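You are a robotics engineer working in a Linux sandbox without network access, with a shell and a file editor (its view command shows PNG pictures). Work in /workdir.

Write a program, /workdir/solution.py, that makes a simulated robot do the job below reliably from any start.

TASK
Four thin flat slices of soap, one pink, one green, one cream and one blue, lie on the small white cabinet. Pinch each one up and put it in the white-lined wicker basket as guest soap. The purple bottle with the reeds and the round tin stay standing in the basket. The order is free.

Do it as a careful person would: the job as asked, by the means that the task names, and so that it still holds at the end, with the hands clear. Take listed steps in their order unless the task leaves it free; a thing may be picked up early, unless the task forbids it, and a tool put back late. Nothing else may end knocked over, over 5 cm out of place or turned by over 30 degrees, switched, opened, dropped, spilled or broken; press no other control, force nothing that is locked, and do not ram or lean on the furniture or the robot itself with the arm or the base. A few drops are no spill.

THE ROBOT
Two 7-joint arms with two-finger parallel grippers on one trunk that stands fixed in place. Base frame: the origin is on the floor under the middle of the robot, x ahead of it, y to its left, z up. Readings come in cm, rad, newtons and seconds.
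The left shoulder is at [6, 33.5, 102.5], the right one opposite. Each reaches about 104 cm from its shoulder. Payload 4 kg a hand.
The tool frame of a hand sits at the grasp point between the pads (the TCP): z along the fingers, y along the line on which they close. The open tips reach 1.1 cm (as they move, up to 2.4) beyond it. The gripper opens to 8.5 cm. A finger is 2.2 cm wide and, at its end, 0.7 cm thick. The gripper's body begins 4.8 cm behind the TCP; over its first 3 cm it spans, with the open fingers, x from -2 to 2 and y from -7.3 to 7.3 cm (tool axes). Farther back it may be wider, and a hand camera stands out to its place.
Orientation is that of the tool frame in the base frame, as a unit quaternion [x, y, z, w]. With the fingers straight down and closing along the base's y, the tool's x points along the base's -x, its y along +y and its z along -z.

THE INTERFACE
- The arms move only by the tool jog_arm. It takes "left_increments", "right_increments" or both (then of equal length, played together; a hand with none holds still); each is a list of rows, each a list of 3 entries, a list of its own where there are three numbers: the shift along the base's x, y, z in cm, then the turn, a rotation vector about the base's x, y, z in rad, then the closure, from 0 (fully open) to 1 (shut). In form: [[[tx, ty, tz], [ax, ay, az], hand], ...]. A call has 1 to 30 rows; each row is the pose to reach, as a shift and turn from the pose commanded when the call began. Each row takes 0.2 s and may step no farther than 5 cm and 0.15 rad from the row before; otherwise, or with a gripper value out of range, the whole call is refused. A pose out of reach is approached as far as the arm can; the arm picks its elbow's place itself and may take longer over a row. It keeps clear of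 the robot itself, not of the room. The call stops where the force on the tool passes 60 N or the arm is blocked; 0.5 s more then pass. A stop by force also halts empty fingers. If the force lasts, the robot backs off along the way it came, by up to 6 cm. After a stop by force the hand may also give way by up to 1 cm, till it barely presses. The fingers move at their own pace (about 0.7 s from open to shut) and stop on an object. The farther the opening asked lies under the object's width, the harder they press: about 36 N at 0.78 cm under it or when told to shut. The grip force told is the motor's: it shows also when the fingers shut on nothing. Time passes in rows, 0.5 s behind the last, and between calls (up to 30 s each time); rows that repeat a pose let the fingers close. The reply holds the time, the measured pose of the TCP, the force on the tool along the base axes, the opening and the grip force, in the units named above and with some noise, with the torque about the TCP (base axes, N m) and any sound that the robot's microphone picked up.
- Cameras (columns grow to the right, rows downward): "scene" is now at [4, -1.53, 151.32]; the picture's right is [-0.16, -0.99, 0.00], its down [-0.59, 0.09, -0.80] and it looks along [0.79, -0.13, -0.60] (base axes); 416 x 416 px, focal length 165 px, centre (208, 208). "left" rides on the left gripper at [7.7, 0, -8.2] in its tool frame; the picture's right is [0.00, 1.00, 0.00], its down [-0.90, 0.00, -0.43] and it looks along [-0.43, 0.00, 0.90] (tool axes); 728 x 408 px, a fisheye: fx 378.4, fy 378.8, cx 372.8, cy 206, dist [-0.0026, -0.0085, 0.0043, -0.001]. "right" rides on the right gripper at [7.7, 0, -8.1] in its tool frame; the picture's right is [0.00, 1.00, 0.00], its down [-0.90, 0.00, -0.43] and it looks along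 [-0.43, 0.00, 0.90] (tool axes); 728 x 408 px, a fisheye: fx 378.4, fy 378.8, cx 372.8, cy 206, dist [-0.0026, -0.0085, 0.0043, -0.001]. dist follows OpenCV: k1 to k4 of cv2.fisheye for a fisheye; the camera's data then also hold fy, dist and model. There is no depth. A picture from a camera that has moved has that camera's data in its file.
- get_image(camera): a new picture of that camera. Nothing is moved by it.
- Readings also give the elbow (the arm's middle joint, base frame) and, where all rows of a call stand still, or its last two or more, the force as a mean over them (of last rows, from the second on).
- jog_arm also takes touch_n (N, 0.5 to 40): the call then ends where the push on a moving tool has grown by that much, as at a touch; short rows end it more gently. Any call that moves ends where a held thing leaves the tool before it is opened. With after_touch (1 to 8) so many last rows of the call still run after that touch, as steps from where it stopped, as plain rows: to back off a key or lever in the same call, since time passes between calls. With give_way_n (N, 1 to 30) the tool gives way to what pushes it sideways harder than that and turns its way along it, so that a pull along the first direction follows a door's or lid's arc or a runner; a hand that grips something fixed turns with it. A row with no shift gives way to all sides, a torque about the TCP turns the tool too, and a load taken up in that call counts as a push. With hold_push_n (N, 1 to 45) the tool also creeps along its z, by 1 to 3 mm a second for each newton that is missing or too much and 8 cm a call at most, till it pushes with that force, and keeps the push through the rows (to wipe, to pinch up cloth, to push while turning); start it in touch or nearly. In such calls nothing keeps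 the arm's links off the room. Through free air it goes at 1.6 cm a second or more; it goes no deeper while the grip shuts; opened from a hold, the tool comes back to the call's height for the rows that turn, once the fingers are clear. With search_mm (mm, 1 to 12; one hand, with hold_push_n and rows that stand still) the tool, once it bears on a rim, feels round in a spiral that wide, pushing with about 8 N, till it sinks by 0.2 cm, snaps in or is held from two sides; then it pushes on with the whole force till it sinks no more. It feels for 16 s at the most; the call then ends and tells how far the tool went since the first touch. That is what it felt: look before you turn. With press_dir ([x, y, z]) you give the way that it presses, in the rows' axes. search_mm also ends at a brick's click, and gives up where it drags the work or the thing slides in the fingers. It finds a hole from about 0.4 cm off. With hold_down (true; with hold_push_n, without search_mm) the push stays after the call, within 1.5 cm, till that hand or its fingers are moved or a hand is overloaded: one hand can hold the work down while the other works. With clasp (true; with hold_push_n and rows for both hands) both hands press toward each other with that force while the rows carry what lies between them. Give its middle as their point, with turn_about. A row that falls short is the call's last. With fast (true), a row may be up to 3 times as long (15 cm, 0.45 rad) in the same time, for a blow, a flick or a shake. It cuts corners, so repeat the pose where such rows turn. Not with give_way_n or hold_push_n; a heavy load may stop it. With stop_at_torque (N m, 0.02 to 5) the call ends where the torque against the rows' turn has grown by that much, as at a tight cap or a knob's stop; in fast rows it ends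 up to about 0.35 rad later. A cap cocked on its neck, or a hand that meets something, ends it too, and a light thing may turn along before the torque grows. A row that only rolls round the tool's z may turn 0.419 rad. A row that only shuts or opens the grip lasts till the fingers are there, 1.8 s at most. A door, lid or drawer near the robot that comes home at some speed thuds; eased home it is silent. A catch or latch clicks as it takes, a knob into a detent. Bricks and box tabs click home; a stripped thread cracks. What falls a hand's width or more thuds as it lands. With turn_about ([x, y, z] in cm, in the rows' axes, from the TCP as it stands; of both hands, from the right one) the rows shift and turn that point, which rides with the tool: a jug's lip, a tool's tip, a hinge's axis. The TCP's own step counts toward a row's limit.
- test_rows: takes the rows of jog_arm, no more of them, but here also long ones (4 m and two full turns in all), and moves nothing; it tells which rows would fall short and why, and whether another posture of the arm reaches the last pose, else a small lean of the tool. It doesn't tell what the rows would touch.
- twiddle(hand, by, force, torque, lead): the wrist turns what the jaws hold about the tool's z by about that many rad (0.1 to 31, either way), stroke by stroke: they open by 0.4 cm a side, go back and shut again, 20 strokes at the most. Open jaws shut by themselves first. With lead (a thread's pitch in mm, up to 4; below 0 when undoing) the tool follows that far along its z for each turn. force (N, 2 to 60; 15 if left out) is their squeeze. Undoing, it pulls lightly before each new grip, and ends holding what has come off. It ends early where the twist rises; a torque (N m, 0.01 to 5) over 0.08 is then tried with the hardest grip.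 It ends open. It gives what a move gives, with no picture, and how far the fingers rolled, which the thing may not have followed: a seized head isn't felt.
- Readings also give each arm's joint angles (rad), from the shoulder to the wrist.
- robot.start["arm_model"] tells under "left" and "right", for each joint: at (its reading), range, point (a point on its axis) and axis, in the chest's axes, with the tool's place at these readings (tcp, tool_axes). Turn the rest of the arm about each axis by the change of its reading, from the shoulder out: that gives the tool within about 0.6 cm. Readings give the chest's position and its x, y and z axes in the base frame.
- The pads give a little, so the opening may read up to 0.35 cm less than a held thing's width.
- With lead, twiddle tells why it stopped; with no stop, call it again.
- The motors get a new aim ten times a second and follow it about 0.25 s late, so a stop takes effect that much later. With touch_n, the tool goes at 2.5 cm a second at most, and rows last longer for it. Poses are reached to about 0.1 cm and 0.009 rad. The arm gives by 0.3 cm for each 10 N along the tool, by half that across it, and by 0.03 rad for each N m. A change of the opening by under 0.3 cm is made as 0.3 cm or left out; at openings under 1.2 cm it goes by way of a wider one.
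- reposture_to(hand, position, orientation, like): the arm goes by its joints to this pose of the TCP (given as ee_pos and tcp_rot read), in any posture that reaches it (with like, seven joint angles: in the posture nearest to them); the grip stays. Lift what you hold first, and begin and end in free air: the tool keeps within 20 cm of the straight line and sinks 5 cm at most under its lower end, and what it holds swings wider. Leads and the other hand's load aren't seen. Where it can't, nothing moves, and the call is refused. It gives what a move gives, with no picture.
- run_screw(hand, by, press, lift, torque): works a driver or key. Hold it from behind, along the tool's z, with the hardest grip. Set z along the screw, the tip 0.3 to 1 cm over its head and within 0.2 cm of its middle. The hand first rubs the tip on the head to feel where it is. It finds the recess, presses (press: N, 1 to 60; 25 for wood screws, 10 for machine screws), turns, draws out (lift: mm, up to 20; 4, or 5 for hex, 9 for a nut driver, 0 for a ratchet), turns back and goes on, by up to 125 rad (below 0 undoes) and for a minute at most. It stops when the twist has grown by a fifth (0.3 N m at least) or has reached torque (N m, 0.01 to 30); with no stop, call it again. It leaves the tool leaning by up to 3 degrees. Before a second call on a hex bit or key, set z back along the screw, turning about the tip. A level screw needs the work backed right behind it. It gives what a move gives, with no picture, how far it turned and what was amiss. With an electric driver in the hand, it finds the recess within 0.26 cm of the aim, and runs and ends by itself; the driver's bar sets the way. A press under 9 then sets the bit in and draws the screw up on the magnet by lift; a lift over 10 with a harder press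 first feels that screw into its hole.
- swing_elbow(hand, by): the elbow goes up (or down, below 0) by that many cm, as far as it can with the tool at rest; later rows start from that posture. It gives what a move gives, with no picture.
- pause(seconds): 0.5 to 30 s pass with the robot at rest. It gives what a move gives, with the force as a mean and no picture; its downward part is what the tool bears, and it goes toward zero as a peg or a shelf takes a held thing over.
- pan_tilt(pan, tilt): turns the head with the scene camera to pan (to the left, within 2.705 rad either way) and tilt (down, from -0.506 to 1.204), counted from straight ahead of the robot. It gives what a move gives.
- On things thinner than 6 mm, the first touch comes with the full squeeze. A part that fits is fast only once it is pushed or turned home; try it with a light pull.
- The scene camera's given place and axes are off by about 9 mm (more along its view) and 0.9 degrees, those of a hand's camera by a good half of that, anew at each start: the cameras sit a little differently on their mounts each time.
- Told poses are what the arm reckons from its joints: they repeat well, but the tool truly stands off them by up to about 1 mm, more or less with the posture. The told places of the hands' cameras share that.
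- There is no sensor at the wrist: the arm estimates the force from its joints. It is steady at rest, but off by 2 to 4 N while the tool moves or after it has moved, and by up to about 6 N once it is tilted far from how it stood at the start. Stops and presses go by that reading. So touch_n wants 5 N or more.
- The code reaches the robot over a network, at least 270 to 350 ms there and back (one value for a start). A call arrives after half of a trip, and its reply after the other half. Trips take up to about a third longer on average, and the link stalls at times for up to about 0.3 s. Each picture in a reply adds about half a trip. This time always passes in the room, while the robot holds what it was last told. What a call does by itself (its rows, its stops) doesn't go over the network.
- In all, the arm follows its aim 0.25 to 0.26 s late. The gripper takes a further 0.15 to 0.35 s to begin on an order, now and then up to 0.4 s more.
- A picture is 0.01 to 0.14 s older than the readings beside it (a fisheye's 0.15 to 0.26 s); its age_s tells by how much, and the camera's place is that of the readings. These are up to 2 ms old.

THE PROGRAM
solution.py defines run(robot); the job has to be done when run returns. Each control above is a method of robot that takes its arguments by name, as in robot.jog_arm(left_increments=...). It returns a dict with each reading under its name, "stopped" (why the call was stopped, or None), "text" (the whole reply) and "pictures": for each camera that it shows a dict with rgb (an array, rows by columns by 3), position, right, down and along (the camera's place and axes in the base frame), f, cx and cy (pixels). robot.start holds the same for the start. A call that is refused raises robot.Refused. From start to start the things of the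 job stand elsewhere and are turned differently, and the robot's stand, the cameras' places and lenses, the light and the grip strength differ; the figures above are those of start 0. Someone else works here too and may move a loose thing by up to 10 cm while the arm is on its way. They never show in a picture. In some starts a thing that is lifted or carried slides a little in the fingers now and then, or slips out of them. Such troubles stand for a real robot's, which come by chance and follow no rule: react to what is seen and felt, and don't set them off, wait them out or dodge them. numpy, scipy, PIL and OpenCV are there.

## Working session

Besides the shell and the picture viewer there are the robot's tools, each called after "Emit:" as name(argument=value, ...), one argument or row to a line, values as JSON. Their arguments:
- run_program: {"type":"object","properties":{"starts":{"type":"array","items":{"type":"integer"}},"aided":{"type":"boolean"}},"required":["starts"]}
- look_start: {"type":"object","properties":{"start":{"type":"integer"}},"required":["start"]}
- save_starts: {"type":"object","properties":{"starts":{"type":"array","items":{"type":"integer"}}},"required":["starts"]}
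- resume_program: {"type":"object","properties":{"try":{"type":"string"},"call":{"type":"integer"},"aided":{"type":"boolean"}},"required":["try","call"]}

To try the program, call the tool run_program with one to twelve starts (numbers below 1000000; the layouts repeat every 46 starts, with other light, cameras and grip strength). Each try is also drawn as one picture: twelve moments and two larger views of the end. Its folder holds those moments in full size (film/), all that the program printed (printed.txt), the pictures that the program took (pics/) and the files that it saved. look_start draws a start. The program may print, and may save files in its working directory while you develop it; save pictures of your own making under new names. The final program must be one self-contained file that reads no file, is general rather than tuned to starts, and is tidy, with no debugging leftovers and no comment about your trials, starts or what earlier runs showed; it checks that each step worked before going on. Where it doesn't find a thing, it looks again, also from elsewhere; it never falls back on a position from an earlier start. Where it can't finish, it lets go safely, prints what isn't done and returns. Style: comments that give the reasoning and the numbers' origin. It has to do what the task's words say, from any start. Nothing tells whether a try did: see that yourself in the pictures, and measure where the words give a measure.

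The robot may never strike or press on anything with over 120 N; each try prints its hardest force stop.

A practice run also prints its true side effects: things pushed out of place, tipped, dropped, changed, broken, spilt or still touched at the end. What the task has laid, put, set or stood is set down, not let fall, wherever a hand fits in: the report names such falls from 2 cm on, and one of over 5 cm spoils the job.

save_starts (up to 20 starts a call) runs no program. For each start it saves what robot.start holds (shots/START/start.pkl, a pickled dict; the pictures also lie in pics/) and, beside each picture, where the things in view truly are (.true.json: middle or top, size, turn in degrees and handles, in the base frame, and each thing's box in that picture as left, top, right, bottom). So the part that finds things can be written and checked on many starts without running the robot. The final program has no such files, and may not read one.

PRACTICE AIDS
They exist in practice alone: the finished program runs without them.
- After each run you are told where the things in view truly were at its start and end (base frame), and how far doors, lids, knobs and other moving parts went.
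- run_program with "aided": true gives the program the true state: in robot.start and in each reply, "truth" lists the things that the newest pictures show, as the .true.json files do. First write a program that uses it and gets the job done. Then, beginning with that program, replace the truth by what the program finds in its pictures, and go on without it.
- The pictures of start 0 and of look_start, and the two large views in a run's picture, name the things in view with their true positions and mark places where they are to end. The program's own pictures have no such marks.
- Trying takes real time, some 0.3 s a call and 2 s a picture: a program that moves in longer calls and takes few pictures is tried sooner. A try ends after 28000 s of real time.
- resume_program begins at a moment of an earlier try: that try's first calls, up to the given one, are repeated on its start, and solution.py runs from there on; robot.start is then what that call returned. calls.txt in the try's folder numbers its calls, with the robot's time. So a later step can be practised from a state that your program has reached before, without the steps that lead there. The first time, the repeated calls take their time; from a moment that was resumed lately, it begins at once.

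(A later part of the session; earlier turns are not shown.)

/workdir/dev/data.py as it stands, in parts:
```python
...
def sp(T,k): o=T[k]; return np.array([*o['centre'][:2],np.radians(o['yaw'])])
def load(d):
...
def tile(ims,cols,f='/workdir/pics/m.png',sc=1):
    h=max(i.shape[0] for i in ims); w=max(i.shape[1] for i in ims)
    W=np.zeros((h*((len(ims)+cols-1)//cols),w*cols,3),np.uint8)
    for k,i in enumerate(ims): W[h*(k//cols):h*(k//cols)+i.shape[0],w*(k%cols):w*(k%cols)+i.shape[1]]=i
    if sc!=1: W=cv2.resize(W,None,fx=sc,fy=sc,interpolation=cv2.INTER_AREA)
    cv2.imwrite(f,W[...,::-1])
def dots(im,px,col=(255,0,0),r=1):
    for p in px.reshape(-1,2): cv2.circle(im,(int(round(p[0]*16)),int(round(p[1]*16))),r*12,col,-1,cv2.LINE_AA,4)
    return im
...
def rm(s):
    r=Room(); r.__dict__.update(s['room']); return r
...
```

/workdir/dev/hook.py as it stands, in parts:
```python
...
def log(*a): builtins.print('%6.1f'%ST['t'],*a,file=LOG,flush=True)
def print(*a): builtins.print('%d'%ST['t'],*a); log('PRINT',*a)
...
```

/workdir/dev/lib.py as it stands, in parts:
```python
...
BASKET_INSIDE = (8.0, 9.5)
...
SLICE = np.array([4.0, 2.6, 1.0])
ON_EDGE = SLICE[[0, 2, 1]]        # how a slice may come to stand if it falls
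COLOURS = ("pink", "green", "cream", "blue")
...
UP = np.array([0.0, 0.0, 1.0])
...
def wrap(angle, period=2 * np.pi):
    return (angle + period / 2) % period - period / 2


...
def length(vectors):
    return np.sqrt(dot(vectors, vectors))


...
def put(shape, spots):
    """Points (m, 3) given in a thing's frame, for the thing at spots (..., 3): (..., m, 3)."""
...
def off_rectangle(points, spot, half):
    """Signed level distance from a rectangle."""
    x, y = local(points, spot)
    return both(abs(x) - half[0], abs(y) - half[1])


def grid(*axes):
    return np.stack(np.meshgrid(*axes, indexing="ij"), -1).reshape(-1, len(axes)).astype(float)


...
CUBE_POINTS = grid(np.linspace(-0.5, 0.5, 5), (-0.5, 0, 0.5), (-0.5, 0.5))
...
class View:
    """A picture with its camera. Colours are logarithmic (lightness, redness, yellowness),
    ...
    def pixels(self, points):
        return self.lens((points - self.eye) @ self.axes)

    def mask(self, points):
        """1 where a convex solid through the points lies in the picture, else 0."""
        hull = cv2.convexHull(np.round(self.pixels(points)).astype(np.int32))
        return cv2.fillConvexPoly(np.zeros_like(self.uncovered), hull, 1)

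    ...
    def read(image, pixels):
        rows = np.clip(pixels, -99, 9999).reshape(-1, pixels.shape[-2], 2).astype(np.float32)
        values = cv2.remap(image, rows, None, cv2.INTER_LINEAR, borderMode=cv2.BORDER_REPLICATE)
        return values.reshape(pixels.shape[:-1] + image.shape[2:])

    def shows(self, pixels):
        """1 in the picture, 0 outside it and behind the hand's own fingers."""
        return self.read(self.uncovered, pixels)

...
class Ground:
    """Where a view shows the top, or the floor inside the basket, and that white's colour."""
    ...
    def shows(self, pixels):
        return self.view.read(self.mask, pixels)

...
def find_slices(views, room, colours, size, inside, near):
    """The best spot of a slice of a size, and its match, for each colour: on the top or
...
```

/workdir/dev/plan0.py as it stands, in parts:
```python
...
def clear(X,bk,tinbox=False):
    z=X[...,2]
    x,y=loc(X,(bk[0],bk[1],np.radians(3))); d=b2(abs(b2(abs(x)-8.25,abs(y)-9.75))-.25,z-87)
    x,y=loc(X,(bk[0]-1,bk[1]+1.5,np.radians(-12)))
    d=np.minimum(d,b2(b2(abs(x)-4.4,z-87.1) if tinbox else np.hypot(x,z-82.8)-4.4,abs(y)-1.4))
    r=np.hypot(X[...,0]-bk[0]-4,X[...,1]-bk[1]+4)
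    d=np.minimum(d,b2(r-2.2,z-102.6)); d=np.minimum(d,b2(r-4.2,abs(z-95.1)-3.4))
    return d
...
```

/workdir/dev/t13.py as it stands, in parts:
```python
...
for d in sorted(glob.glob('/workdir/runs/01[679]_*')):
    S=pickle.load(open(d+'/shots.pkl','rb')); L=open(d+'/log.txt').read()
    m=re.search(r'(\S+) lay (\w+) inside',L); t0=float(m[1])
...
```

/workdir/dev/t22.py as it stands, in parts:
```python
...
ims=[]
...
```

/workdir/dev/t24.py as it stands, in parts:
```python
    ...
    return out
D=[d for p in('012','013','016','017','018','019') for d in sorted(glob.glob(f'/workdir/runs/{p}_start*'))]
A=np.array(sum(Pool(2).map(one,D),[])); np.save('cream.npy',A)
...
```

```bash
cd /workdir/dev && cat src/30_plan.py
```

```text
# --------------------------------------------------------------------------- planning

def crowding(clearance, wanted):
    """Cost of a clearance under the wanted one; steep under 0.3 cm, the error of measuring."""
    return over(wanted - clearance) ** 2 + 10 * over(0.3 - clearance)


def plan_path(arm, room, goal):
    """Poses along a short, free way from the hand's pose to a goal."""
    start, shape = arm.pose, arm.shape()
    shape = shape[np.argsort(-length(shape[:, :2]))]   # of each cell, keep the outermost point
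    cells = np.round(shape / np.where(shape[:, 2:] > 0, 1.5, 2.5))
    sparse = shape[np.unique(cells, axis=0, return_index=True)[1]]
    ends = np.array([start, goal])

    def free(points):
        return np.minimum(room.clearance(points), room.off_top(points) - SLICE[2])

    def penalty(poses, points):
        total = (length(over(3.0 - free(carried(points, poses))) ** 2)
                 + 3 * arm.strain(poses, room))
        if arm.load is not None:   # carry low and over the top, not over the floor
            load = carried(arm.load.points.mean(0)[None], poses)[..., 0, :]
            total += (0.05 * over(off_rectangle(load, room.top, TOP_HALF), -4) ** 2
                      + 0.02 * (load[..., 2] - TOP_Z))
        return total

    def band(values, points):
        """Cost and gradient of the way as an elastic band that the things push away."""
        poses = values.reshape(-1, 6) / POSE_SCALE
        probes = penalty(poses[:, None] + 0.02 * np.eye(7, 6) / POSE_SCALE, points)
        legs = np.diff(np.vstack([start, poses, goal]), axis=0) * POSE_SCALE
        slope = (probes[:, :6] - probes[:, 6:]) / 0.02 - 0.6 * np.diff(legs, axis=0)
        return probes[:, 6].sum() + 0.3 * (legs ** 2).sum(), slope.ravel()

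    def sound(way, margin):
        """Whether a way keeps the margin, except close to an end that has less itself."""
        poses = polyline(way * POSE_SCALE, 0.7) / POSE_SCALE
        away = length(poses[:, None, :3] - ends[:, :3])
        wanted = (free(carried(shape, ends)).min(1) - 0.2 + 0.15 * over(away, 3)).min(1)
        return ((free(carried(shape, poses)).min(1) > np.minimum(wanted, margin)).all()
                and arm.strain(poses, room).max() < 0.5 + arm.strain(ends, room).max())

    if (arm.load is None or length(goal[:3] - start[:3]) < 4) and sound(ends, 2.5):
        return ends[1:]
    # First guesses rise and draw back towards the robot, which clears the rim and the reeds.
    back = unit((arm.shoulder - goal[:3]) * (1, 1, 0))
    share = np.linspace(0, 1, 14 + int(length((goal - start) * POSE_SCALE) / 3))[1:-1, None]
    guesses = np.array([start + share * (goal - start) + np.sin(np.pi * share) ** 0.6
                        * np.r_[far * back + high * UP, lean * np.cross(UP, back)[:2], 0]
                        for far, high, lean in grid(range(0, 25, 6), range(0, 21, 5), (0, 0.3))])
    for guess in guesses[np.argsort(penalty(guesses, sparse).sum(1))[[0, 3, 9]]]:
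        for points in (sparse, shape):
            values = minimize(band, (guess * POSE_SCALE).ravel(), (points,), "L-BFGS-B", jac=True,
                              options={"maxfun": 80}).x
            way = np.vstack([start, values.reshape(-1, 6) / POSE_SCALE, goal])
            if sound(way, 1.0):
                return way[1:]
            # A corner may have got between two poses or two points: go on with more of both.
            guess = np.hstack([way[:-1], (way[:-1] + way[1:]) / 2]).reshape(-1, 6)[1:]
    raise Trouble(f"no free way for the {arm.name} hand")


def plan_view(arm, room, eye, targets):
    """A pose with the camera near eye and the targets in the picture, clear of the fingers."""
    shape, now = arm.shape()[::3], arm.pose

    def poses_for(values):   # the camera's place, the lean and the spin
        return shifted(values, -axes_of(values) @ CAMERA_AT)

    def cost(values):
        poses = poses_for(values)
        rays = unit(targets - values[:, None, :3]) @ (axes_of(poses) @ CAMERA_AXES)
        # The fingers cover the picture from 0.12 rad under its middle, so aim 0.18 rad over it.
        aim = ((rays - (0, -0.18, 0.98)) ** 2 * (0.2, 1, 1)).sum(2).mean(1)
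        return (0.02 * length(values[:, :3] - eye) ** 2 + 100 * aim + 10 * arm.strain(poses, room)
                + 3 * over(3 - room.clearance(carried(shape, poses)).min(1)) ** 2
                + 0.05 * abs(values[:, 5] - now[5]))

    spin = arm.side * np.pi + np.arctan2(*(targets.mean(0) - arm.shoulder)[1::-1])
    middle, wide = np.r_[eye, 0, 0, spin], np.array([20, 20, 10, 0.8, 0.8, 2.8])
    values, best = evolve(cost, middle - wide, middle + wide, draws=2000, rounds=40)
    return poses_for(values[None])[0], best


class Pinch:
    """The best way for one arm to pinch a slice that lies on the top."""

    def __init__(self, arm, room, colour, spot, quarters=range(4)):
        self.arm, self.room, self.colour, self.spot = arm, room, colour, spot
        self.size = room.sizes[colour]
        self.middle = np.r_[spot[:2], spot[3] + self.size[2] / 2]
        # Values: the pads' skew to the slice, roll, pitch and shift along the gripped sides.
        # The arm reaches far only with leaning fingers. Pitch does no harm, but a roll of
        # 0.14 rad already lifts one tip by half the slice's thickness.
        wide = np.array([0.3, 0.14, 1.0, 0.6])
        found = {q: evolve(lambda values: self.costs(values, q), -wide, wide, draws=150, rounds=8)
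                 for q in quarters}
        self.quarter = min(found, key=lambda q: found[q][1])
        values, self.cost = found[self.quarter]
        self.width, self.opening = self.widths(self.quarter)
        self.pose, self.hover = (poses[0] for poses in self.poses(values[None], self.quarter))

    def widths(self, quarter):
        """Even quarter turns grip across the slice, odd ones end to end; 0.6 cm play a side."""
        width = float(self.size[1 - quarter % 2])
        return width, width + 1.2

    def poses(self, values, quarter):
        """Poses with the open tips on the top, and poses 5 cm back to look from."""
        skew, roll, pitch, shift = values.T
        opening, yaw = self.widths(quarter)[1], self.spot[2] + quarter * np.pi / 2
        axes = tilted(yaw + skew, roll, pitch)
        # Of a leaning pad only the lower corner is beside the slice: centre that on it.
        corner = -0.6 * np.clip(axes[:, 2, 0] / 0.6, -1, 1)
        places = (self.middle + shift[:, None] * (np.cos(yaw), np.sin(yaw), 0)
                  - corner[:, None] * axes[:, :, 0] - (tip_reach(opening) - 0.4) * axes[:, :, 2])
        tips = grid((-1.1, 1.1), (-opening / 2 - 0.7, opening / 2 + 0.7), (tip_reach(opening),))
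        places[:, 2] = self.spot[3] - (axes[:, 2] @ tips.T).min(1)
        poses = self.arm.poses_for(places, axes)
        return poses, shifted(poses, 1.0 * UP - 4.0 * axes[:, :, 2])

    def costs(self, values, quarter):
        room, (width, opening) = self.room, self.widths(quarter)
        skew, roll, pitch, shift = values.T
        poses, hovers = self.poses(values, quarter)
        shape = hand_points(opening)
        points, tips = carried(shape, poses), shape[:, 2] > 0
        above = (points + (hovers - poses)[:, None, :3])[:, ::2]
        eyes = carried(CAMERA_AT[None], hovers)
        # From there the camera needs a free line of sight, and one that does not graze the top.
        sight = self.middle + np.linspace(0.2, 0.9, 6)[:, None] * (eyes - self.middle)
        return (2 * crowding(room.clearance(points).min(1), 1.3)
                + crowding(room.clearance(above).min(1), 1.8)
                + crowding(room.off_top(points[:, shape[:, 2] < -2]).min(1) - SLICE[2], 1.0)
                + crowding(room.off_slices(points[:, tips], self.colour).min(1) + 0.15, 0.8)
                + 10 * (self.arm.strain(shifted(poses, UP), room) + self.arm.strain(hovers, room))
                + 0.4 * np.minimum(over(1.8 - room.clearance(sight).min(1)), 2.5)
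                + 3 * over(0.65 - unit(eyes[:, 0] - self.middle)[:, 2])
                + 15 * skew ** 2 + 8 * ((width + 0.7) * roll) ** 2 + 0.6 * pitch ** 2
                + (0.5 + quarter % 2) * shift ** 2 + 0.35 * (quarter % 2))


class SetDown:
    """The best way for an arm to lay its load down: in the basket, or at a spot of the top."""

    def __init__(self, arm, room, load, spot=None):
        self.arm, self.room, self.inside = arm, room, spot is None
        self.middle, self.spin = load.points.mean(0), arm.pose[5]
        self.opening = round(load.width + 0.6, 1)   # enough to let go; more would widen the hand
        self.shape = np.vstack([hand_points(self.opening), load.points])
        self.low = self.shape[self.shape[:, 2] > 1.0]
        self.turn = 0.0 if load.width < SLICE[0] else np.pi / 2   # slice's yaw less the hand's
        # Values: the slice's place in the basket's frame, and the hand's yaw, roll and pitch.
        if self.inside:
            # The hand is 13 cm wide and 4 cm thick. It fits only with its flat side to the tin,
            # on the side away from the bottle; there is room for three slices in a row.
            side = np.sign(local(room.tin, room.basket)[1] - local(room.bottle, room.basket)[1])
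            yaws = room.tin[2] + np.array([-0.5, 0.5]) * np.pi
            middles = grid((-2.0, 1.0, 4.0), (5.0 * side,), yaws, (0,), (0,))
            # It leans so that its widest part, 11 cm up, is midway between the walls.
            middles[:, 3] = -middles[:, 0] / 11 * np.sin(middles[:, 2] - room.basket[2])
            wide = (1.6, 2.2, 0.5, 0.3, 0.3)
        else:
            (x, y), yaws = local(spot, room.basket), spot[2] - self.turn + np.array([0, np.pi])
            middles, wide = grid((x,), (y,), yaws, (0,), (0,)), (0, 0, 0, 0.3, 1.0)
        effort = dict(draws=400, rounds=14) if self.inside else dict(draws=100, rounds=3)
        values, self.cost = min((evolve(self.costs, middle - wide, middle + wide, **effort)
                                 for middle in middles), key=lambda found: found[1])
        self.pose, self.hover, self.spot = (result[0] for result in self.poses(values[None]))

    def poses(self, values):
        """Poses at the first touch, poses above that, and where the slice comes to lie."""
        room, axes = self.room, tilted(*values[:, 2:].T)
        middles = put(values[:, :3] * (1, 1, 0), room.basket) + TOP_Z * UP
        poses = self.arm.poses_for(middles - axes @ self.middle, axes)
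        low = carried(self.low, poses)
        touch = (room.ground(low, 0.0) - low[..., 2]).max(1, keepdims=True)
        poses = shifted(poses, touch * UP)
        # The hand tapers and the walls are upright, so any way out between straight up and
        # back along the fingers is free. Halfway between them costs the least reach.
        way = UP - axes[:, :, 2]
        rise = (RIM_Z + 2 if self.inside else TOP_Z + 2.5) - touch - low[..., 2:].min(1)
        return (poses, shifted(poses, rise * way / way[:, 2:]),
                room.settle(np.c_[middles[:, :2], values[:, 2] + self.turn]))

    def costs(self, values):
        room = self.room
        poses, hovers, spots = self.poses(values)
        points = carried(self.shape, poses)
        fall = carried(self.middle[None], poses)[:, 0, 2] - spots[:, 3] - SLICE[2] / 2
        cost = (4 * crowding(room.clearance(points, self.inside).min(1), 1.3)
                + 10 * (self.arm.strain(shifted(poses, UP), room) + self.arm.strain(hovers, room))
                + 0.2 * fall ** 2 + 5 * over(fall, 1.5) + 0.2 * values[:, 3] ** 2)
        if self.arm.load is not None:   # a short turn keeps the slice in the air less long
            cost += 0.1 * abs(poses[:, 5] - self.spin)
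        if not self.inside:
            body = room.off_top(points[:, self.shape[:, 2] < -2]).min(1) - SLICE[2]
            return cost + crowding(body, 1.0) + fall ** 2
        rise = (hovers - poses)[:, None, :3]
        halfway, above = (points[:, ::2] + share * rise for share in (0.5, 1))
        lying = put(SLICE_POINTS[::2], spots) + (spots[:, 3, None, None] + SLICE[2]) * UP
        # On the floor is best; failing that, squarely on another slice, so that it lies flat.
        # The far end is filled first: a leaning hand has its lower finger on the near side.
        pile = spots[:, 3] - FLOOR_Z
        uneven = (abs(room.ground(lying, 0.3) - spots[:, 3:]) > 0.1).mean(1)
        return (cost + crowding(room.off_bottle(halfway).min(1), 1.5)
                + crowding(room.clearance(above).min(1), 1.5)
                + crowding(room.clearance(lying, inside=True).min(1), 1.0)
                + 0.8 * pile + 0.6 * pile ** 2 + 3 * uneven + 0.25 * (5.0 - values[:, 0]))


def plan_relay(giver, taker, room):
    """Where one hand can lay its load on the top, so that a hand takes it well from there."""
    places = put(grid(np.linspace(-1, 1, 7) * (TOP_HALF[0] - 3),
                      np.linspace(-1, 1, 14) * (TOP_HALF[1] - 3), (TOP_Z,)), room.top)
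    places = places[(room.clearance(places) > 3.5) & (room.off_slices(places) > 3.5)]
    options = []
    for place in sorted(places, key=lambda point: length(point - taker.shoulder))[:6]:
        # A slice that points at the taker's shoulder lets its fingers lean without roll.
        towards = np.arctan2(*(place - taker.shoulder)[1::-1])
        for yaw in towards + taker.side * np.array([0.0, 0.45]):
            spot = np.r_[place[:2], yaw, TOP_Z]
            down = SetDown(giver, room, giver.load, spot)
            pinch = Pinch(taker, room, giver.load.colour, spot, (0, 2))
            options.append((down.cost + pinch.cost, down))
    if not options:
        raise Trouble("no room on the top to lay a slice down")
    return min(options, key=lambda option: option[0])[1]
```

```bash
cd /workdir/dev && cat src/20_model.py
```

```text
# --------------------------------------------------------------------------- hand and room
# A "pose" of a hand is six numbers: the TCP, the lean of the fingers from straight down
# (a level rotation vector) and the spin about them. The spin is not wrapped, so a straight
# line between two poses never turns the last joint across its stop.

POSE_SCALE = np.array([1, 1, 1, 15, 15, 8])   # about the cm that the hand's far parts move by each


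def axes_of(poses):
    flat = poses.reshape(-1, 6)
    turn = (Rotation.from_rotvec(flat[:, 3:] * (1, 1, 0))
            * Rotation.from_rotvec(flat[:, 3:] * (0, 0, 1)))
    return (turn.as_matrix() @ DOWN).reshape(poses.shape[:-1] + (3, 3))


def tilted(yaw, roll, pitch):
    """Tool axes. Pitch turns about the closing line; roll lifts one finger over the other."""
    return Rotation.from_euler("ZXY", np.stack([yaw, roll, pitch], -1)).as_matrix() @ DOWN


def carried(shape, poses):
    """Points (m, 3) of the tool frame, for the tool at poses (..., 6): (..., m, 3)."""
    return shape @ np.swapaxes(axes_of(poses), -1, -2) + poses[..., None, :3]


def shifted(poses, shift):
    return np.concatenate([poses[..., :3] + shift, poses[..., 3:]], -1)


def link(gap):
    """Sideways and forward extent of a finger's 5.71 cm parallel link (a Robotiq 2F-85)."""
    side = 3.76 - (OPEN - gap) / 2
    return side, np.sqrt(5.71 ** 2 - side ** 2)


def tip_reach(gap):
    """How far the tips lie beyond the TCP: 1.1 cm when open, 2.5 cm when nearly shut."""
    return link(gap)[1] - 3.2


@lru_cache(maxsize=None)
def hand_points(gap):
    """Points on the hand's surface in the tool frame, close together on the fingers."""
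    side, forward = link(gap)
    tip, pad = tip_reach(gap), gap / 2
    swing = np.arctan2(*link(OPEN)) - np.arctan2(side, forward) - 0.13
    pivot = np.array([3.06, -8.3])
    knuckle = pivot + 3.18 * np.array([np.cos(swing), np.sin(swing)])
    joint = pivot + (side, forward)
    outlines = [  # half thickness in x and outline in (y, z)
        (1.1, [(pad, tip - 3.75), (pad, tip), (pad + 0.7, tip), (pad + 0.7, tip - 3.75)]),
        (0.8, [(pad + 0.8, tip), (pad + 1.3, tip - 0.6), (pad + 1.4, tip - 3.0),
               joint + (0.3, 0.6)]),                                  # back of the finger
        (1.35, [joint + (0.3, 0.6), joint + (0.65, 0), knuckle + (0.65, 0),
                knuckle - (0, 0.65)]),                                # outer link
        (1.95, [(side + 0.7, forward - 7.7), (side + 1.3, forward - 7.1),
                (side + 1.9, forward - 7.7), (1.9, -7.7)]),           # inner link
        (2.0, [(0, -4.8), (2.3, -5.2), (4.2, -8.2), (3.6, -9.8)])]    # palm
    parts = []
    for half, corners in outlines:
        y, z = polyline(corners, 0.8).T
        parts += [np.c_[np.full(len(y), x), sign * y, z] for x in (-half, half) for sign in (-1, 1)]
    turn = np.linspace(0, 2 * np.pi, 16, endpoint=False)
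    for z in (-9.8, -12, -15, -18, -21, -24, -28, -32):               # flange and wrist
        radius = np.interp(-z, (20, 28), (3.7, 4.8))
        parts.append(np.c_[radius * np.cos(turn), radius * np.sin(turn), np.full(16, z)])
    parts.append(grid((-5.4, -4.2, -3), (-2, -0.7, 0.7, 2), (-12, -8)))        # box on the back
    parts.append(grid((4, 6.8), np.linspace(-4.6, 4.6, 5), (-15.7, -13.5)))    # bar on the wrist
    parts.append(grid((-1.6, 0, 1.6), (-1.3, 0, 1.3), (-2.7, 0)) @ CAMERA_AXES.T + CAMERA_AT)
    return np.vstack(parts)


CUBE_POINTS = grid(np.linspace(-0.5, 0.5, 5), (-0.5, 0, 0.5), (-0.5, 0.5))
SLICE_POINTS = CUBE_POINTS * SLICE
Load = namedtuple("Load", "colour width points")   # a held slice; its points in the tool frame


class Room:
    """What is known of the things: spots of the top, basket, tin and bottle, and the slices."""

    def __init__(self):
        self.top = self.basket = self.tin = self.bottle = None
        self.surveyed = False   # whether these four spots can be relied on
        self.slices = {}   # colour: x, y, yaw and the height of what it lies on
        self.sizes = dict.fromkeys(COLOURS, SLICE)   # length, width and height, as each lies

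    def in_basket(self, colour):
        return (colour in self.slices
                and off_rectangle(self.slices[colour], self.basket, BASKET_INSIDE) < 0)

    def move_basket(self, spot):
        """The slices in the basket go along with it; those outside have to be found anew."""
        self.slices = {colour: np.r_[put([(*local(old, self.basket), 0)], spot)[0, :2],
                                     old[2] + spot[2] - self.basket[2], old[3]]
                       for colour, old in self.slices.items() if self.in_basket(colour)}
        self.basket = spot

    def ground(self, points, margin, but=()):
        """Height of the top, of the basket's floor or of the slices in it, under points."""
        height = np.where(off_rectangle(points, self.basket, BASKET_HALF) < 0, FLOOR_Z, TOP_Z)
        for colour, spot in self.slices.items():
            if colour not in but and self.in_basket(colour):
                on = off_rectangle(points, spot, self.sizes[colour] / 2) < margin
                height = np.where(on, np.maximum(height, spot[3] + self.sizes[colour][2]), height)
        return height

    def settle(self, spots, but=()):
        """Spots (n, 3) of a slice, with the height of what it would lie on added."""
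        return np.c_[spots, self.ground(put(0.6 * SLICE_POINTS[::2], spots), 0.0, but).max(1)]

    def off_tin(self, points):
        x, y = local(points, self.tin)
        return both(np.hypot(x, over(points[..., 2], TIN_Z)) - TIN_RADIUS, abs(y) - TIN_HALF)

    def off_bottle(self, points):
        radius, z = length(points[..., :2] - self.bottle[:2]), points[..., 2]
        return np.minimum(both(radius - BOTTLE_RADIUS, z - REEDS_Z),
                          both(radius - FLOWER_RADIUS, abs(z - FLOWER_Z) - FLOWER_HALF))

    def off_slices(self, points, but=None):
        distance = np.full(points.shape[:-1], 50.0)
        for colour, spot in self.slices.items():
            if colour != but:
                size = self.sizes[colour]
                distance = np.minimum(distance, both(off_rectangle(points, spot, size / 2),
                                                     points[..., 2] - spot[3] - size[2]))
        return distance

    def off_top(self, points):
        if self.top is None:
            return points[..., 2] - TOP_Z
        return both(off_rectangle(points, self.top, TOP_HALF), points[..., 2] - TOP_Z)

    def clearance(self, points, inside=False):
        """Distance from all that stands up. With inside, the basket's hollow is the only
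        free space under its rim; otherwise the basket counts as a solid block."""
        z = points[..., 2]
        if not self.surveyed:   # the reeds may be anywhere over the basket
            things = [both(off_rectangle(points, self.basket, BASKET_HALF), z - REEDS_Z), z - RIM_Z]
        elif inside:
            a, b = (half - abs(at) for half, at in zip(BASKET_INSIDE, local(points, self.basket)))
            lining = both(np.minimum.reduce([a, b, (a + b - BASKET_BEVEL) / np.sqrt(2)]), z - RIM_Z)
            # A graze of the lining does no harm, while the tin may tip: pass nearer the lining.
            things = [lining + 0.45, self.off_tin(points), self.off_bottle(points)]
        else:
            things = [both(off_rectangle(points, self.basket, BASKET_HALF), z - RIM_Z - 0.2),
                      self.off_bottle(points)]
        # The wall is 1.8 cm behind the cabinet. The washbasin begins 8 cm to its right, with
        # toothbrushes on its back ledge, and clothes, 32 cm deep, hang from 26 cm to its left.
        x, y = local(points, self.basket if self.top is None else self.top)
        wall = (BASKET_HALF[0] - 1.0 if self.top is None else TOP_HALF[0] + 1.8) - x
        clothes = both(TOP_HALF[1] + 26 - y, wall - 32)
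        basin = both(y + TOP_HALF[1] + 8, z - TOP_Z - 5)
        brushes = both(both(y + TOP_HALF[1] + 10, -x), z - TOP_Z - 25)
        return np.minimum.reduce([*things, wall, clothes, basin, brushes])


class Arm:
    """One arm: what it can reach, and its moves."""

    def __init__(self, robot, name):
        self.robot, self.name = robot, name
        self.side = 1 if name == "left" else -1
        model = robot.start["arm_model"][name]
        joints = np.array(model["point"] + [model["tcp"]])
        self.shoulder = joints[1] + robot.start["chest position"]
        self.upper, self.fore, self.hand = length(np.diff(joints[[1, 3, 5, 7]], axis=0))
        self.reply = robot.start
        self.opening = self.gap   # the opening last asked for
        self.load = None          # the slice between the fingers
        self.rest = None          # the pose in which it waits while the other arm works
        self.keep_off = np.full((1, 3), 500.0)   # points along the other arm, where that rests
        # The told TCP and the told camera differ by a small fixed shift. Things are measured
        # by the camera, so the TCP's readings are brought into line with it.
        self.bias = np.zeros(3)
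        camera = robot.start["pictures"][name]["position"]
        self.bias = np.clip(camera - carried(CAMERA_AT[None], self.pose)[0], -0.3, 0.3)

    def reading(self, key):
        return self.reply[f"{self.name}_{key}"]

    @property
    def gap(self):
        return float(self.reading("finger_gap"))

    @property
    def pose(self):
        axes = Rotation.from_quat(self.reading("tcp_rot")).as_matrix()
        place = np.array(self.reading("ee_pos")) + self.bias
        return self.poses_for(place[None], axes[None], self.reading("joint angles")[6])[0]

    def poses_for(self, places, axes, last_joint=0.0):
        """Poses from TCPs and tool axes, with the spin that has the last joint nearest a value."""
        fingers = axes[:, :, 2]
        lean = unit(np.cross(-UP, fingers)) * np.arccos(np.clip(-fingers[:, 2:], -1, 1))
        rest = Rotation.from_rotvec(-lean).as_matrix() @ axes @ DOWN
        poses = np.c_[places, lean[:, :2], np.arctan2(rest[:, 1, 0], rest[:, 0, 0])]
        turns = np.round((self.posture(poses)[2] - last_joint) / (2 * np.pi))
        poses[:, 5] += self.side * 2 * np.pi * turns
        return poses

    def posture(self, poses):
        """Wrist, elbow and the last joint's angle, with the elbow on top."""
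        axes = axes_of(poses)
        fingers, closing = axes[..., 2], axes[..., 1]
        wrist = poses[..., :3] - self.hand * fingers
        way = unit(wrist - self.shoulder)
        span = np.clip(length(wrist - self.shoulder), 25, self.upper + self.fore)[..., None]
        out = (span ** 2 + self.upper ** 2 - self.fore ** 2) / (2 * span)
        elbow = (self.shoulder + out * way
                 + np.sqrt(over(self.upper ** 2 - out ** 2)) * unit(UP - way * way[..., 2:]))
        hinge = unit(np.cross(wrist - elbow, fingers))
        twist = np.arctan2(dot(np.cross(closing, hinge), fingers), dot(closing, hinge))
        rough = poses[..., 5] - np.arctan2(way[..., 1], way[..., 0])
        return wrist, elbow, np.pi - self.side * (rough + wrap(twist - rough))

    def elbow_angle(self, poses):
        span = length(poses[..., :3] - self.hand * axes_of(poses)[..., 2] - self.shoulder)
        cosine = (span ** 2 - self.upper ** 2 - self.fore ** 2) / (2 * self.upper * self.fore)
        return np.arccos(np.clip(cosine, -1, 1))

    def strain(self, poses, room):
        """Zero where the arm takes the poses with ease; else about the cm that are lacking."""
        wrist, elbow, last = self.posture(poses)
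        span, ahead = length(wrist - self.shoulder), unit((wrist - self.shoulder) * (1, 1, 0))
        forearm, fingers = unit(wrist - elbow), unit(poses[..., :3] - wrist)
        bend = np.arccos(dot(forearm, fingers))
        nod = dot(np.cross(forearm, fingers), np.cross(UP, ahead))
        bones = np.stack([wrist + share * (elbow - wrist) for share in (0, 0.3, 0.6)])
        apart = length(np.stack([*bones, poses[..., :3]])[..., None, :] - self.keep_off)
        # A straight elbow, a straight wrist or an upright upper arm would let the joints beside
        # them spin round. The wrist's stops lie at 2.04 and 3.05 rad.
        spare = self.upper + self.fore - span
        return (over(0.4 - spare) + 0.06 * over(1.2 - spare) + 10 * over(0.3 - nod)
                + 0.5 * over(5 - dot(elbow - self.shoulder, ahead))
                + over(30 - span) + 10 * (over(bend, 1.9) + over(abs(last), 2.75))
                + over(7 - room.clearance(bones).min(0)) + over(20 - apart.min((0, -1))))

    def shape(self):
        """Points of the hand as it now is, with what it holds."""
        points = hand_points(round(float(np.clip(self.gap, 0, OPEN)), 1))
        return points if self.load is None else np.vstack([points, self.load.points])

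    def rows(self, poses):
        now = self.pose
        turns = Rotation.from_matrix(axes_of(poses) @ axes_of(now).T).as_rotvec()
        closure = float(np.clip(1 - self.opening / OPEN, 0, 1))
        return {f"{self.name}_increments": [[(pose - now)[:3].tolist(), turn.tolist(), closure]
                                            for pose, turn in zip(poses, turns)]}

    def jog(self, poses, **options):
        """One call of jog_arm, with a row for each pose; tells why it stopped early, if it did."""
        self.reply = self.robot.jog_arm(**self.rows(poses), **options)
        return self.reply["stopped"]

    def check_reach(self, poses):
        """An arm that falls short leaves the planned way, so ask first. The plans have the
        elbow on top; where it has sunk to one side, raising it brings the poses into reach."""
        for _ in range(3):
            if "short" not in self.robot.test_rows(**self.rows(poses))["text"]:
                return
            self.reply = self.robot.swing_elbow(hand=self.name, by=5)
        raise Trouble(f"a pose is out of the {self.name} arm's reach")

    def move(self, *corners, step=2.5):
        """Go through poses in straight lines, about step cm a row, easing in and out."""
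        path = polyline([self.pose, *corners], 0.1)
        moves = np.diff(path, axis=0)
        turn = length(moves[:, 3:5]) + abs(moves[:, 5])
        # A nearly straight elbow has to swing fast for a small move; it gets the time for that.
        swing = abs(np.diff(self.elbow_angle(path)))
        needs = np.max([length(moves[:, :3]) / step, turn / 0.12, swing / (0.04 * step)], 0)
        marks = np.r_[0, np.cumsum(needs)]
        count = int(np.ceil(marks[-1])) + 2
        pace = np.minimum(np.minimum(np.arange(count), np.arange(count)[::-1]) + 1, 3)
        at = np.cumsum(pace) / pace.sum() * marks[-1]
        rows = np.stack([np.interp(at, marks, column) for column in path.T], -1)
        for part in np.array_split(rows, int(np.ceil(count / 24))):   # under half a turn a call
            self.check_reach(part)
            stopped = self.jog(part)
            self.check_load()
            if stopped or length((self.pose - part[-1]) * POSE_SCALE) > 1.5:
                raise Trouble(f"the {self.name} hand did not arrive: {stopped or 'it fell short'}")

    def withdraw(self, *corners):
        """Back out of a narrow place slowly, and all the way even if the load is lost."""
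        try:
            self.move(*corners, step=1.0)
        except Trouble:
            self.move(corners[-1], step=1.0)
            raise

    def check_load(self):
        """Fingers that have lost their slice close by the 0.8 cm that they were pressing in."""
        if self.load and self.reply["stopped"]:
            self.grip(self.opening)   # a stop comes before they have had the time for that
        if self.load and self.gap < self.load.width - 0.5:
            colour, self.load = self.load.colour, None
            raise Trouble(f"the {colour} slice slipped out of the fingers")

    def feel(self, goal, beyond):
        """Approach a pose at which the hand or its load should touch down, and go on by up to
        beyond cm till it does. Tells how far over the pose the hand has stopped."""
        ends = np.array([shifted(goal, 1.0 * UP), shifted(goal, -beyond * UP)])
        self.check_reach(ends)
        # The force reads up to 4 N off in motion. The last centimetre goes straight down, so
        # that nothing is shoved aside, and so slowly that the lag adds only about 4 N.
        for end, step, force in zip(ends, (0.35, 0.1), (8, 6)):
            count = int(np.clip(np.ceil(length(end[:3] - self.pose[:3]) / step), 1, 30))
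            if self.jog(np.linspace(self.pose, end, count + 1)[1:], touch_n=force):
                break
        return self.pose[2] - goal[2]

    def grip(self, opening):
        self.opening = opening
        self.jog(np.repeat(self.pose[None], 3, 0))
```

```bash
cd /workdir/dev && cp -r src src_021 && cp lib.py lib_021.py && cat > t25.py <<'E'
# true and false matches of the slice finder, view by view
from data import *
import sys,lib
from multiprocessing import Pool
cv2.setNumThreads(1)
EX={}
_h=Ground.hues
def hues(self,px):
    h=_h(self,px)
    return h*View.read(EX['m'],px) if EX else h
Ground.hues=hues
def one(a):
    n,d=a; out=[]; S=load(d)
    for i,s in enumerate(S):
        T=s['truth']; v=s['v']
        r=rm(next((x for x in S[i:] if x['room'].get('tin') is not None),s))
        if r.tin is None or s['tag'].startswith('over'): continue
        if not T:   # stand-in truth: wherever the run ever had a slice with a clear match
            import re
            P={c:[] for c in COLOURS}
            for c,m,p in re.findall(r'(pink|green|cream|blue) (0\.\d\d) \[([^\]]*)\]',open(d+'/log.txt').read()):
                if float(m)>.56: P[c].append([*map(float,p.split()),79])
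        else: P={c:[[*sp(T,c),T[c]['centre'][2]]] for c in COLOURS}
        EX.clear()
        for c in COLOURS if T else ():
            p=np.array(T[c]['centre'])
            if p[2]>82 or abs(wrap(np.radians(T[c].get('tilt') or 0),np.pi))>.4: continue
            ins=bool(off_rectangle(p,r.basket,BASKET_INSIDE)<0)
            if Ground(v,r,ins).shows(v.pixels(put(grid((-1.8,0,1.8),(-1.1,1.1),(p[2]+.5,)),sp(T,c)))).min()<.9: continue
            if ins and s['tag']!='search '+c: continue
            spot,m=find_slices([v],r,[c],SLICE,ins,sp(T,c)+(.23,.17,.1))[c]
            out.append(('true',d[14:],i,c,ins,s['tag']=='hover '+c,m,length(spot[:2]-p[:2]),spot))
        if (i+n)%3 and T: continue
        EX['m']=np.dstack([np.prod([1-v.mask(put(CUBE_POINTS*(4.6,3.4,2.6)+p[3]*UP,np.array(p[:3]))) for p in P[c]],0) for c in COLOURS])
        for ins in(False,True):
            for size in(SLICE,ON_EDGE):
                for c,(spot,m) in find_slices([v],r,COLOURS,size,ins,None).items(): out.append(('false',d[14:],i,c,ins,size[2]>2,m,0,spot))
    return out
if len(sys.argv)<3:
    D=[d for p in('016','017','019','021') for d in sorted(glob.glob(f'/workdir/runs/{p}_start*'))]
    A=sum(Pool(2).map(one,list(enumerate(D)),1),[]); pickle.dump(A,open(sys.argv[1],'wb'))
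A=pickle.load(open(sys.argv[1],'rb'))
for c in COLOURS:
    for ins,f in((0,1),(0,0),(1,0)):
        B=np.array([a[6:8] for a in A if a[0]=='true' and a[3:6]==(c,ins,f)])
        print('true',c,'in' if ins else 'hover' if f else 'top',len(B),np.percentile(B[:,0],[0,5,15,50]),'err',np.percentile(B[:,1],[50,90,100]),'err|clear %.2f'%B[B[:,0]>.6,1].max())
    for ins in(0,1):
        for f in(0,1):
            B=sorted([a for a in A if a[0]=='false' and a[3:6]==(c,ins,f)],key=lambda a:-a[6])
            print('  false',c,'in' if ins else 'top','edge' if f else '',len(B),'p90 %.2f'%B[len(B)//10][6],*['%.2f %s#%d'%(a[6],a[1],a[2]) for a in B[:3]])
E
export OMP_NUM_THREADS=1 OPENBLAS_NUM_THREADS=1; time timeout 570 python3 t25.py ev0.pkl
```

```text
true pink hover 30 [0.47 0.63 0.75 0.78] err [0.17 0.31 0.38] err|clear 0.38
true pink top 132 [0.06 0.23 0.41 0.75] err [0.22 0.55 2.06] err|clear 0.73
true pink in 22 [0.53 0.72 0.79 0.8 ] err [0.18 0.35 0.37] err|clear 0.37
  false pink top  349 p90 0.10 0.39 021_start9214#9 0.37 017_start438#4 0.35 021_start9214#19
  false pink top edge 349 p90 0.13 0.44 021_start9225#2 0.43 021_start9225#8 0.43 017_start438#4
  false pink in  349 p90 0.18 0.31 021_start9214#29 0.31 021_start9225#2 0.31 016_start6#5
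  false pink in edge 349 p90 0.18 0.33 021_start9201#19 0.32 021_start9229#25 0.30 017_start62#18
true green hover 26 [0.53 0.7  0.77 0.79] err [0.16 0.26 0.43] err|clear 0.43
true green top 135 [0.09 0.44 0.57 0.77] err [0.23 0.54 0.89] err|clear 0.86
true green in 24 [0.73 0.74 0.76 0.79] err [0.16 0.24 0.36] err|clear 0.36
  false green top  349 p90 0.04 0.19 021_start9229#10 0.15 021_start9229#7 0.15 019_start19#10
  false green top edge 349 p90 0.05 0.21 019_start19#10 0.20 021_start9229#10 0.14 021_start9225#9
  false green in  349 p90 0.13 0.34 021_start9210#2 0.28 017_start391#2 0.28 017_start533#7
  false green in edge 349 p90 0.18 0.35 016_start28#1 0.33 021_start9210#2 0.33 017_start533#7
true cream hover 32 [0.26 0.54 0.65 0.77] err [0.2  0.3  0.56] err|clear 0.56
true cream top 122 [0.17 0.29 0.37 0.65] err [0.28 0.99 3.4 ] err|clear 0.99
true cream in 20 [0.74 0.76 0.78 0.8 ] err [0.15 0.34 0.5 ] err|clear 0.50
  false cream top  349 p90 0.40 0.56 021_start9229#6 0.53 021_start9210#9 0.47 021_start9229#5
  false cream top edge 349 p90 0.46 0.67 021_start9205#13 0.67 021_start9229#24 0.63 021_start9225#21
  false cream in  349 p90 0.41 0.65 021_start9225#1 0.50 017_start391#2 0.49 019_start0#2
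  false cream in edge 349 p90 0.50 0.63 021_start9231#6 0.62 017_start250#20 0.61 017_start344#6
true blue hover 13 [0.75 0.76 0.77 0.78] err [0.13 0.21 0.27] err|clear 0.27
true blue top 71 [0.1  0.75 0.79 0.81] err [0.2  0.36 0.55] err|clear 0.55
true blue in 25 [0.63 0.78 0.79 0.8 ] err [0.15 0.26 0.32] err|clear 0.32
  false blue top  349 p90 0.13 0.41 021_start9210#13 0.37 021_start9229#10 0.33 021_start9210#25
  false blue top edge 349 p90 0.16 0.48 016_start13#7 0.44 021_start9210#13 0.43 021_start9201#19
  false blue in  349 p90 0.14 0.38 021_start9214#14 0.34 021_start9229#10 0.31 017_start533#10
  false blue in edge 349 p90 0.22 0.33 017_start533#7 0.33 021_start9209#13 0.32 021_start9231#23
real	5m19.254s
user	10m19.018s
sys	0m6.278s
```

```bash
cd /workdir/dev && cat > t26.py <<'E'
from data import *
import sys
A=pickle.load(open(sys.argv[1],'rb')); ims=[]; C={}
def crop(a):
    if a[1] not in C: C[a[1]]=load(a[1])
    v=C[a[1]][a[2]]['v']; size=ON_EDGE if a[0]=='false' and a[5] else SLICE
    px=v.pixels(put(grid((-.5,.5),(-.5,.5),(0,1))*size+a[8][3]*UP,a[8][:3])); x,y=px.mean(0).astype(int)
    im=cv2.copyMakeBorder(v.picture['rgb'],200,200,200,200,0)[y+140:y+260,x+140:x+260]; im=cv2.resize(im,None,fx=2,fy=2)
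    dots(im,(px-(x-60,y-60)+.5)*2-.5,r=2); cv2.putText(im,'%s %s %s %.2f'%(a[3],'in' if a[4] else 'top','E' if size[2]>2 else '',a[6]),(3,14),0,.5,(255,0,0),1); ims.append(im)
for ins in(0,1):
    for f in(0,1):
        for a in sorted([a for a in A if a[0]=='false' and a[3:6]==('cream',ins,f)],key=lambda a:-a[6])[:4]: crop(a)
        for a in sorted([a for a in A if a[0]=='false' and a[3]!='cream' and a[4:6]==(ins,f)],key=lambda a:-a[6])[:2]: crop(a)
tile(ims,6)
E
python3 t26.py ev0.pkl
```

```text
(no output)
```

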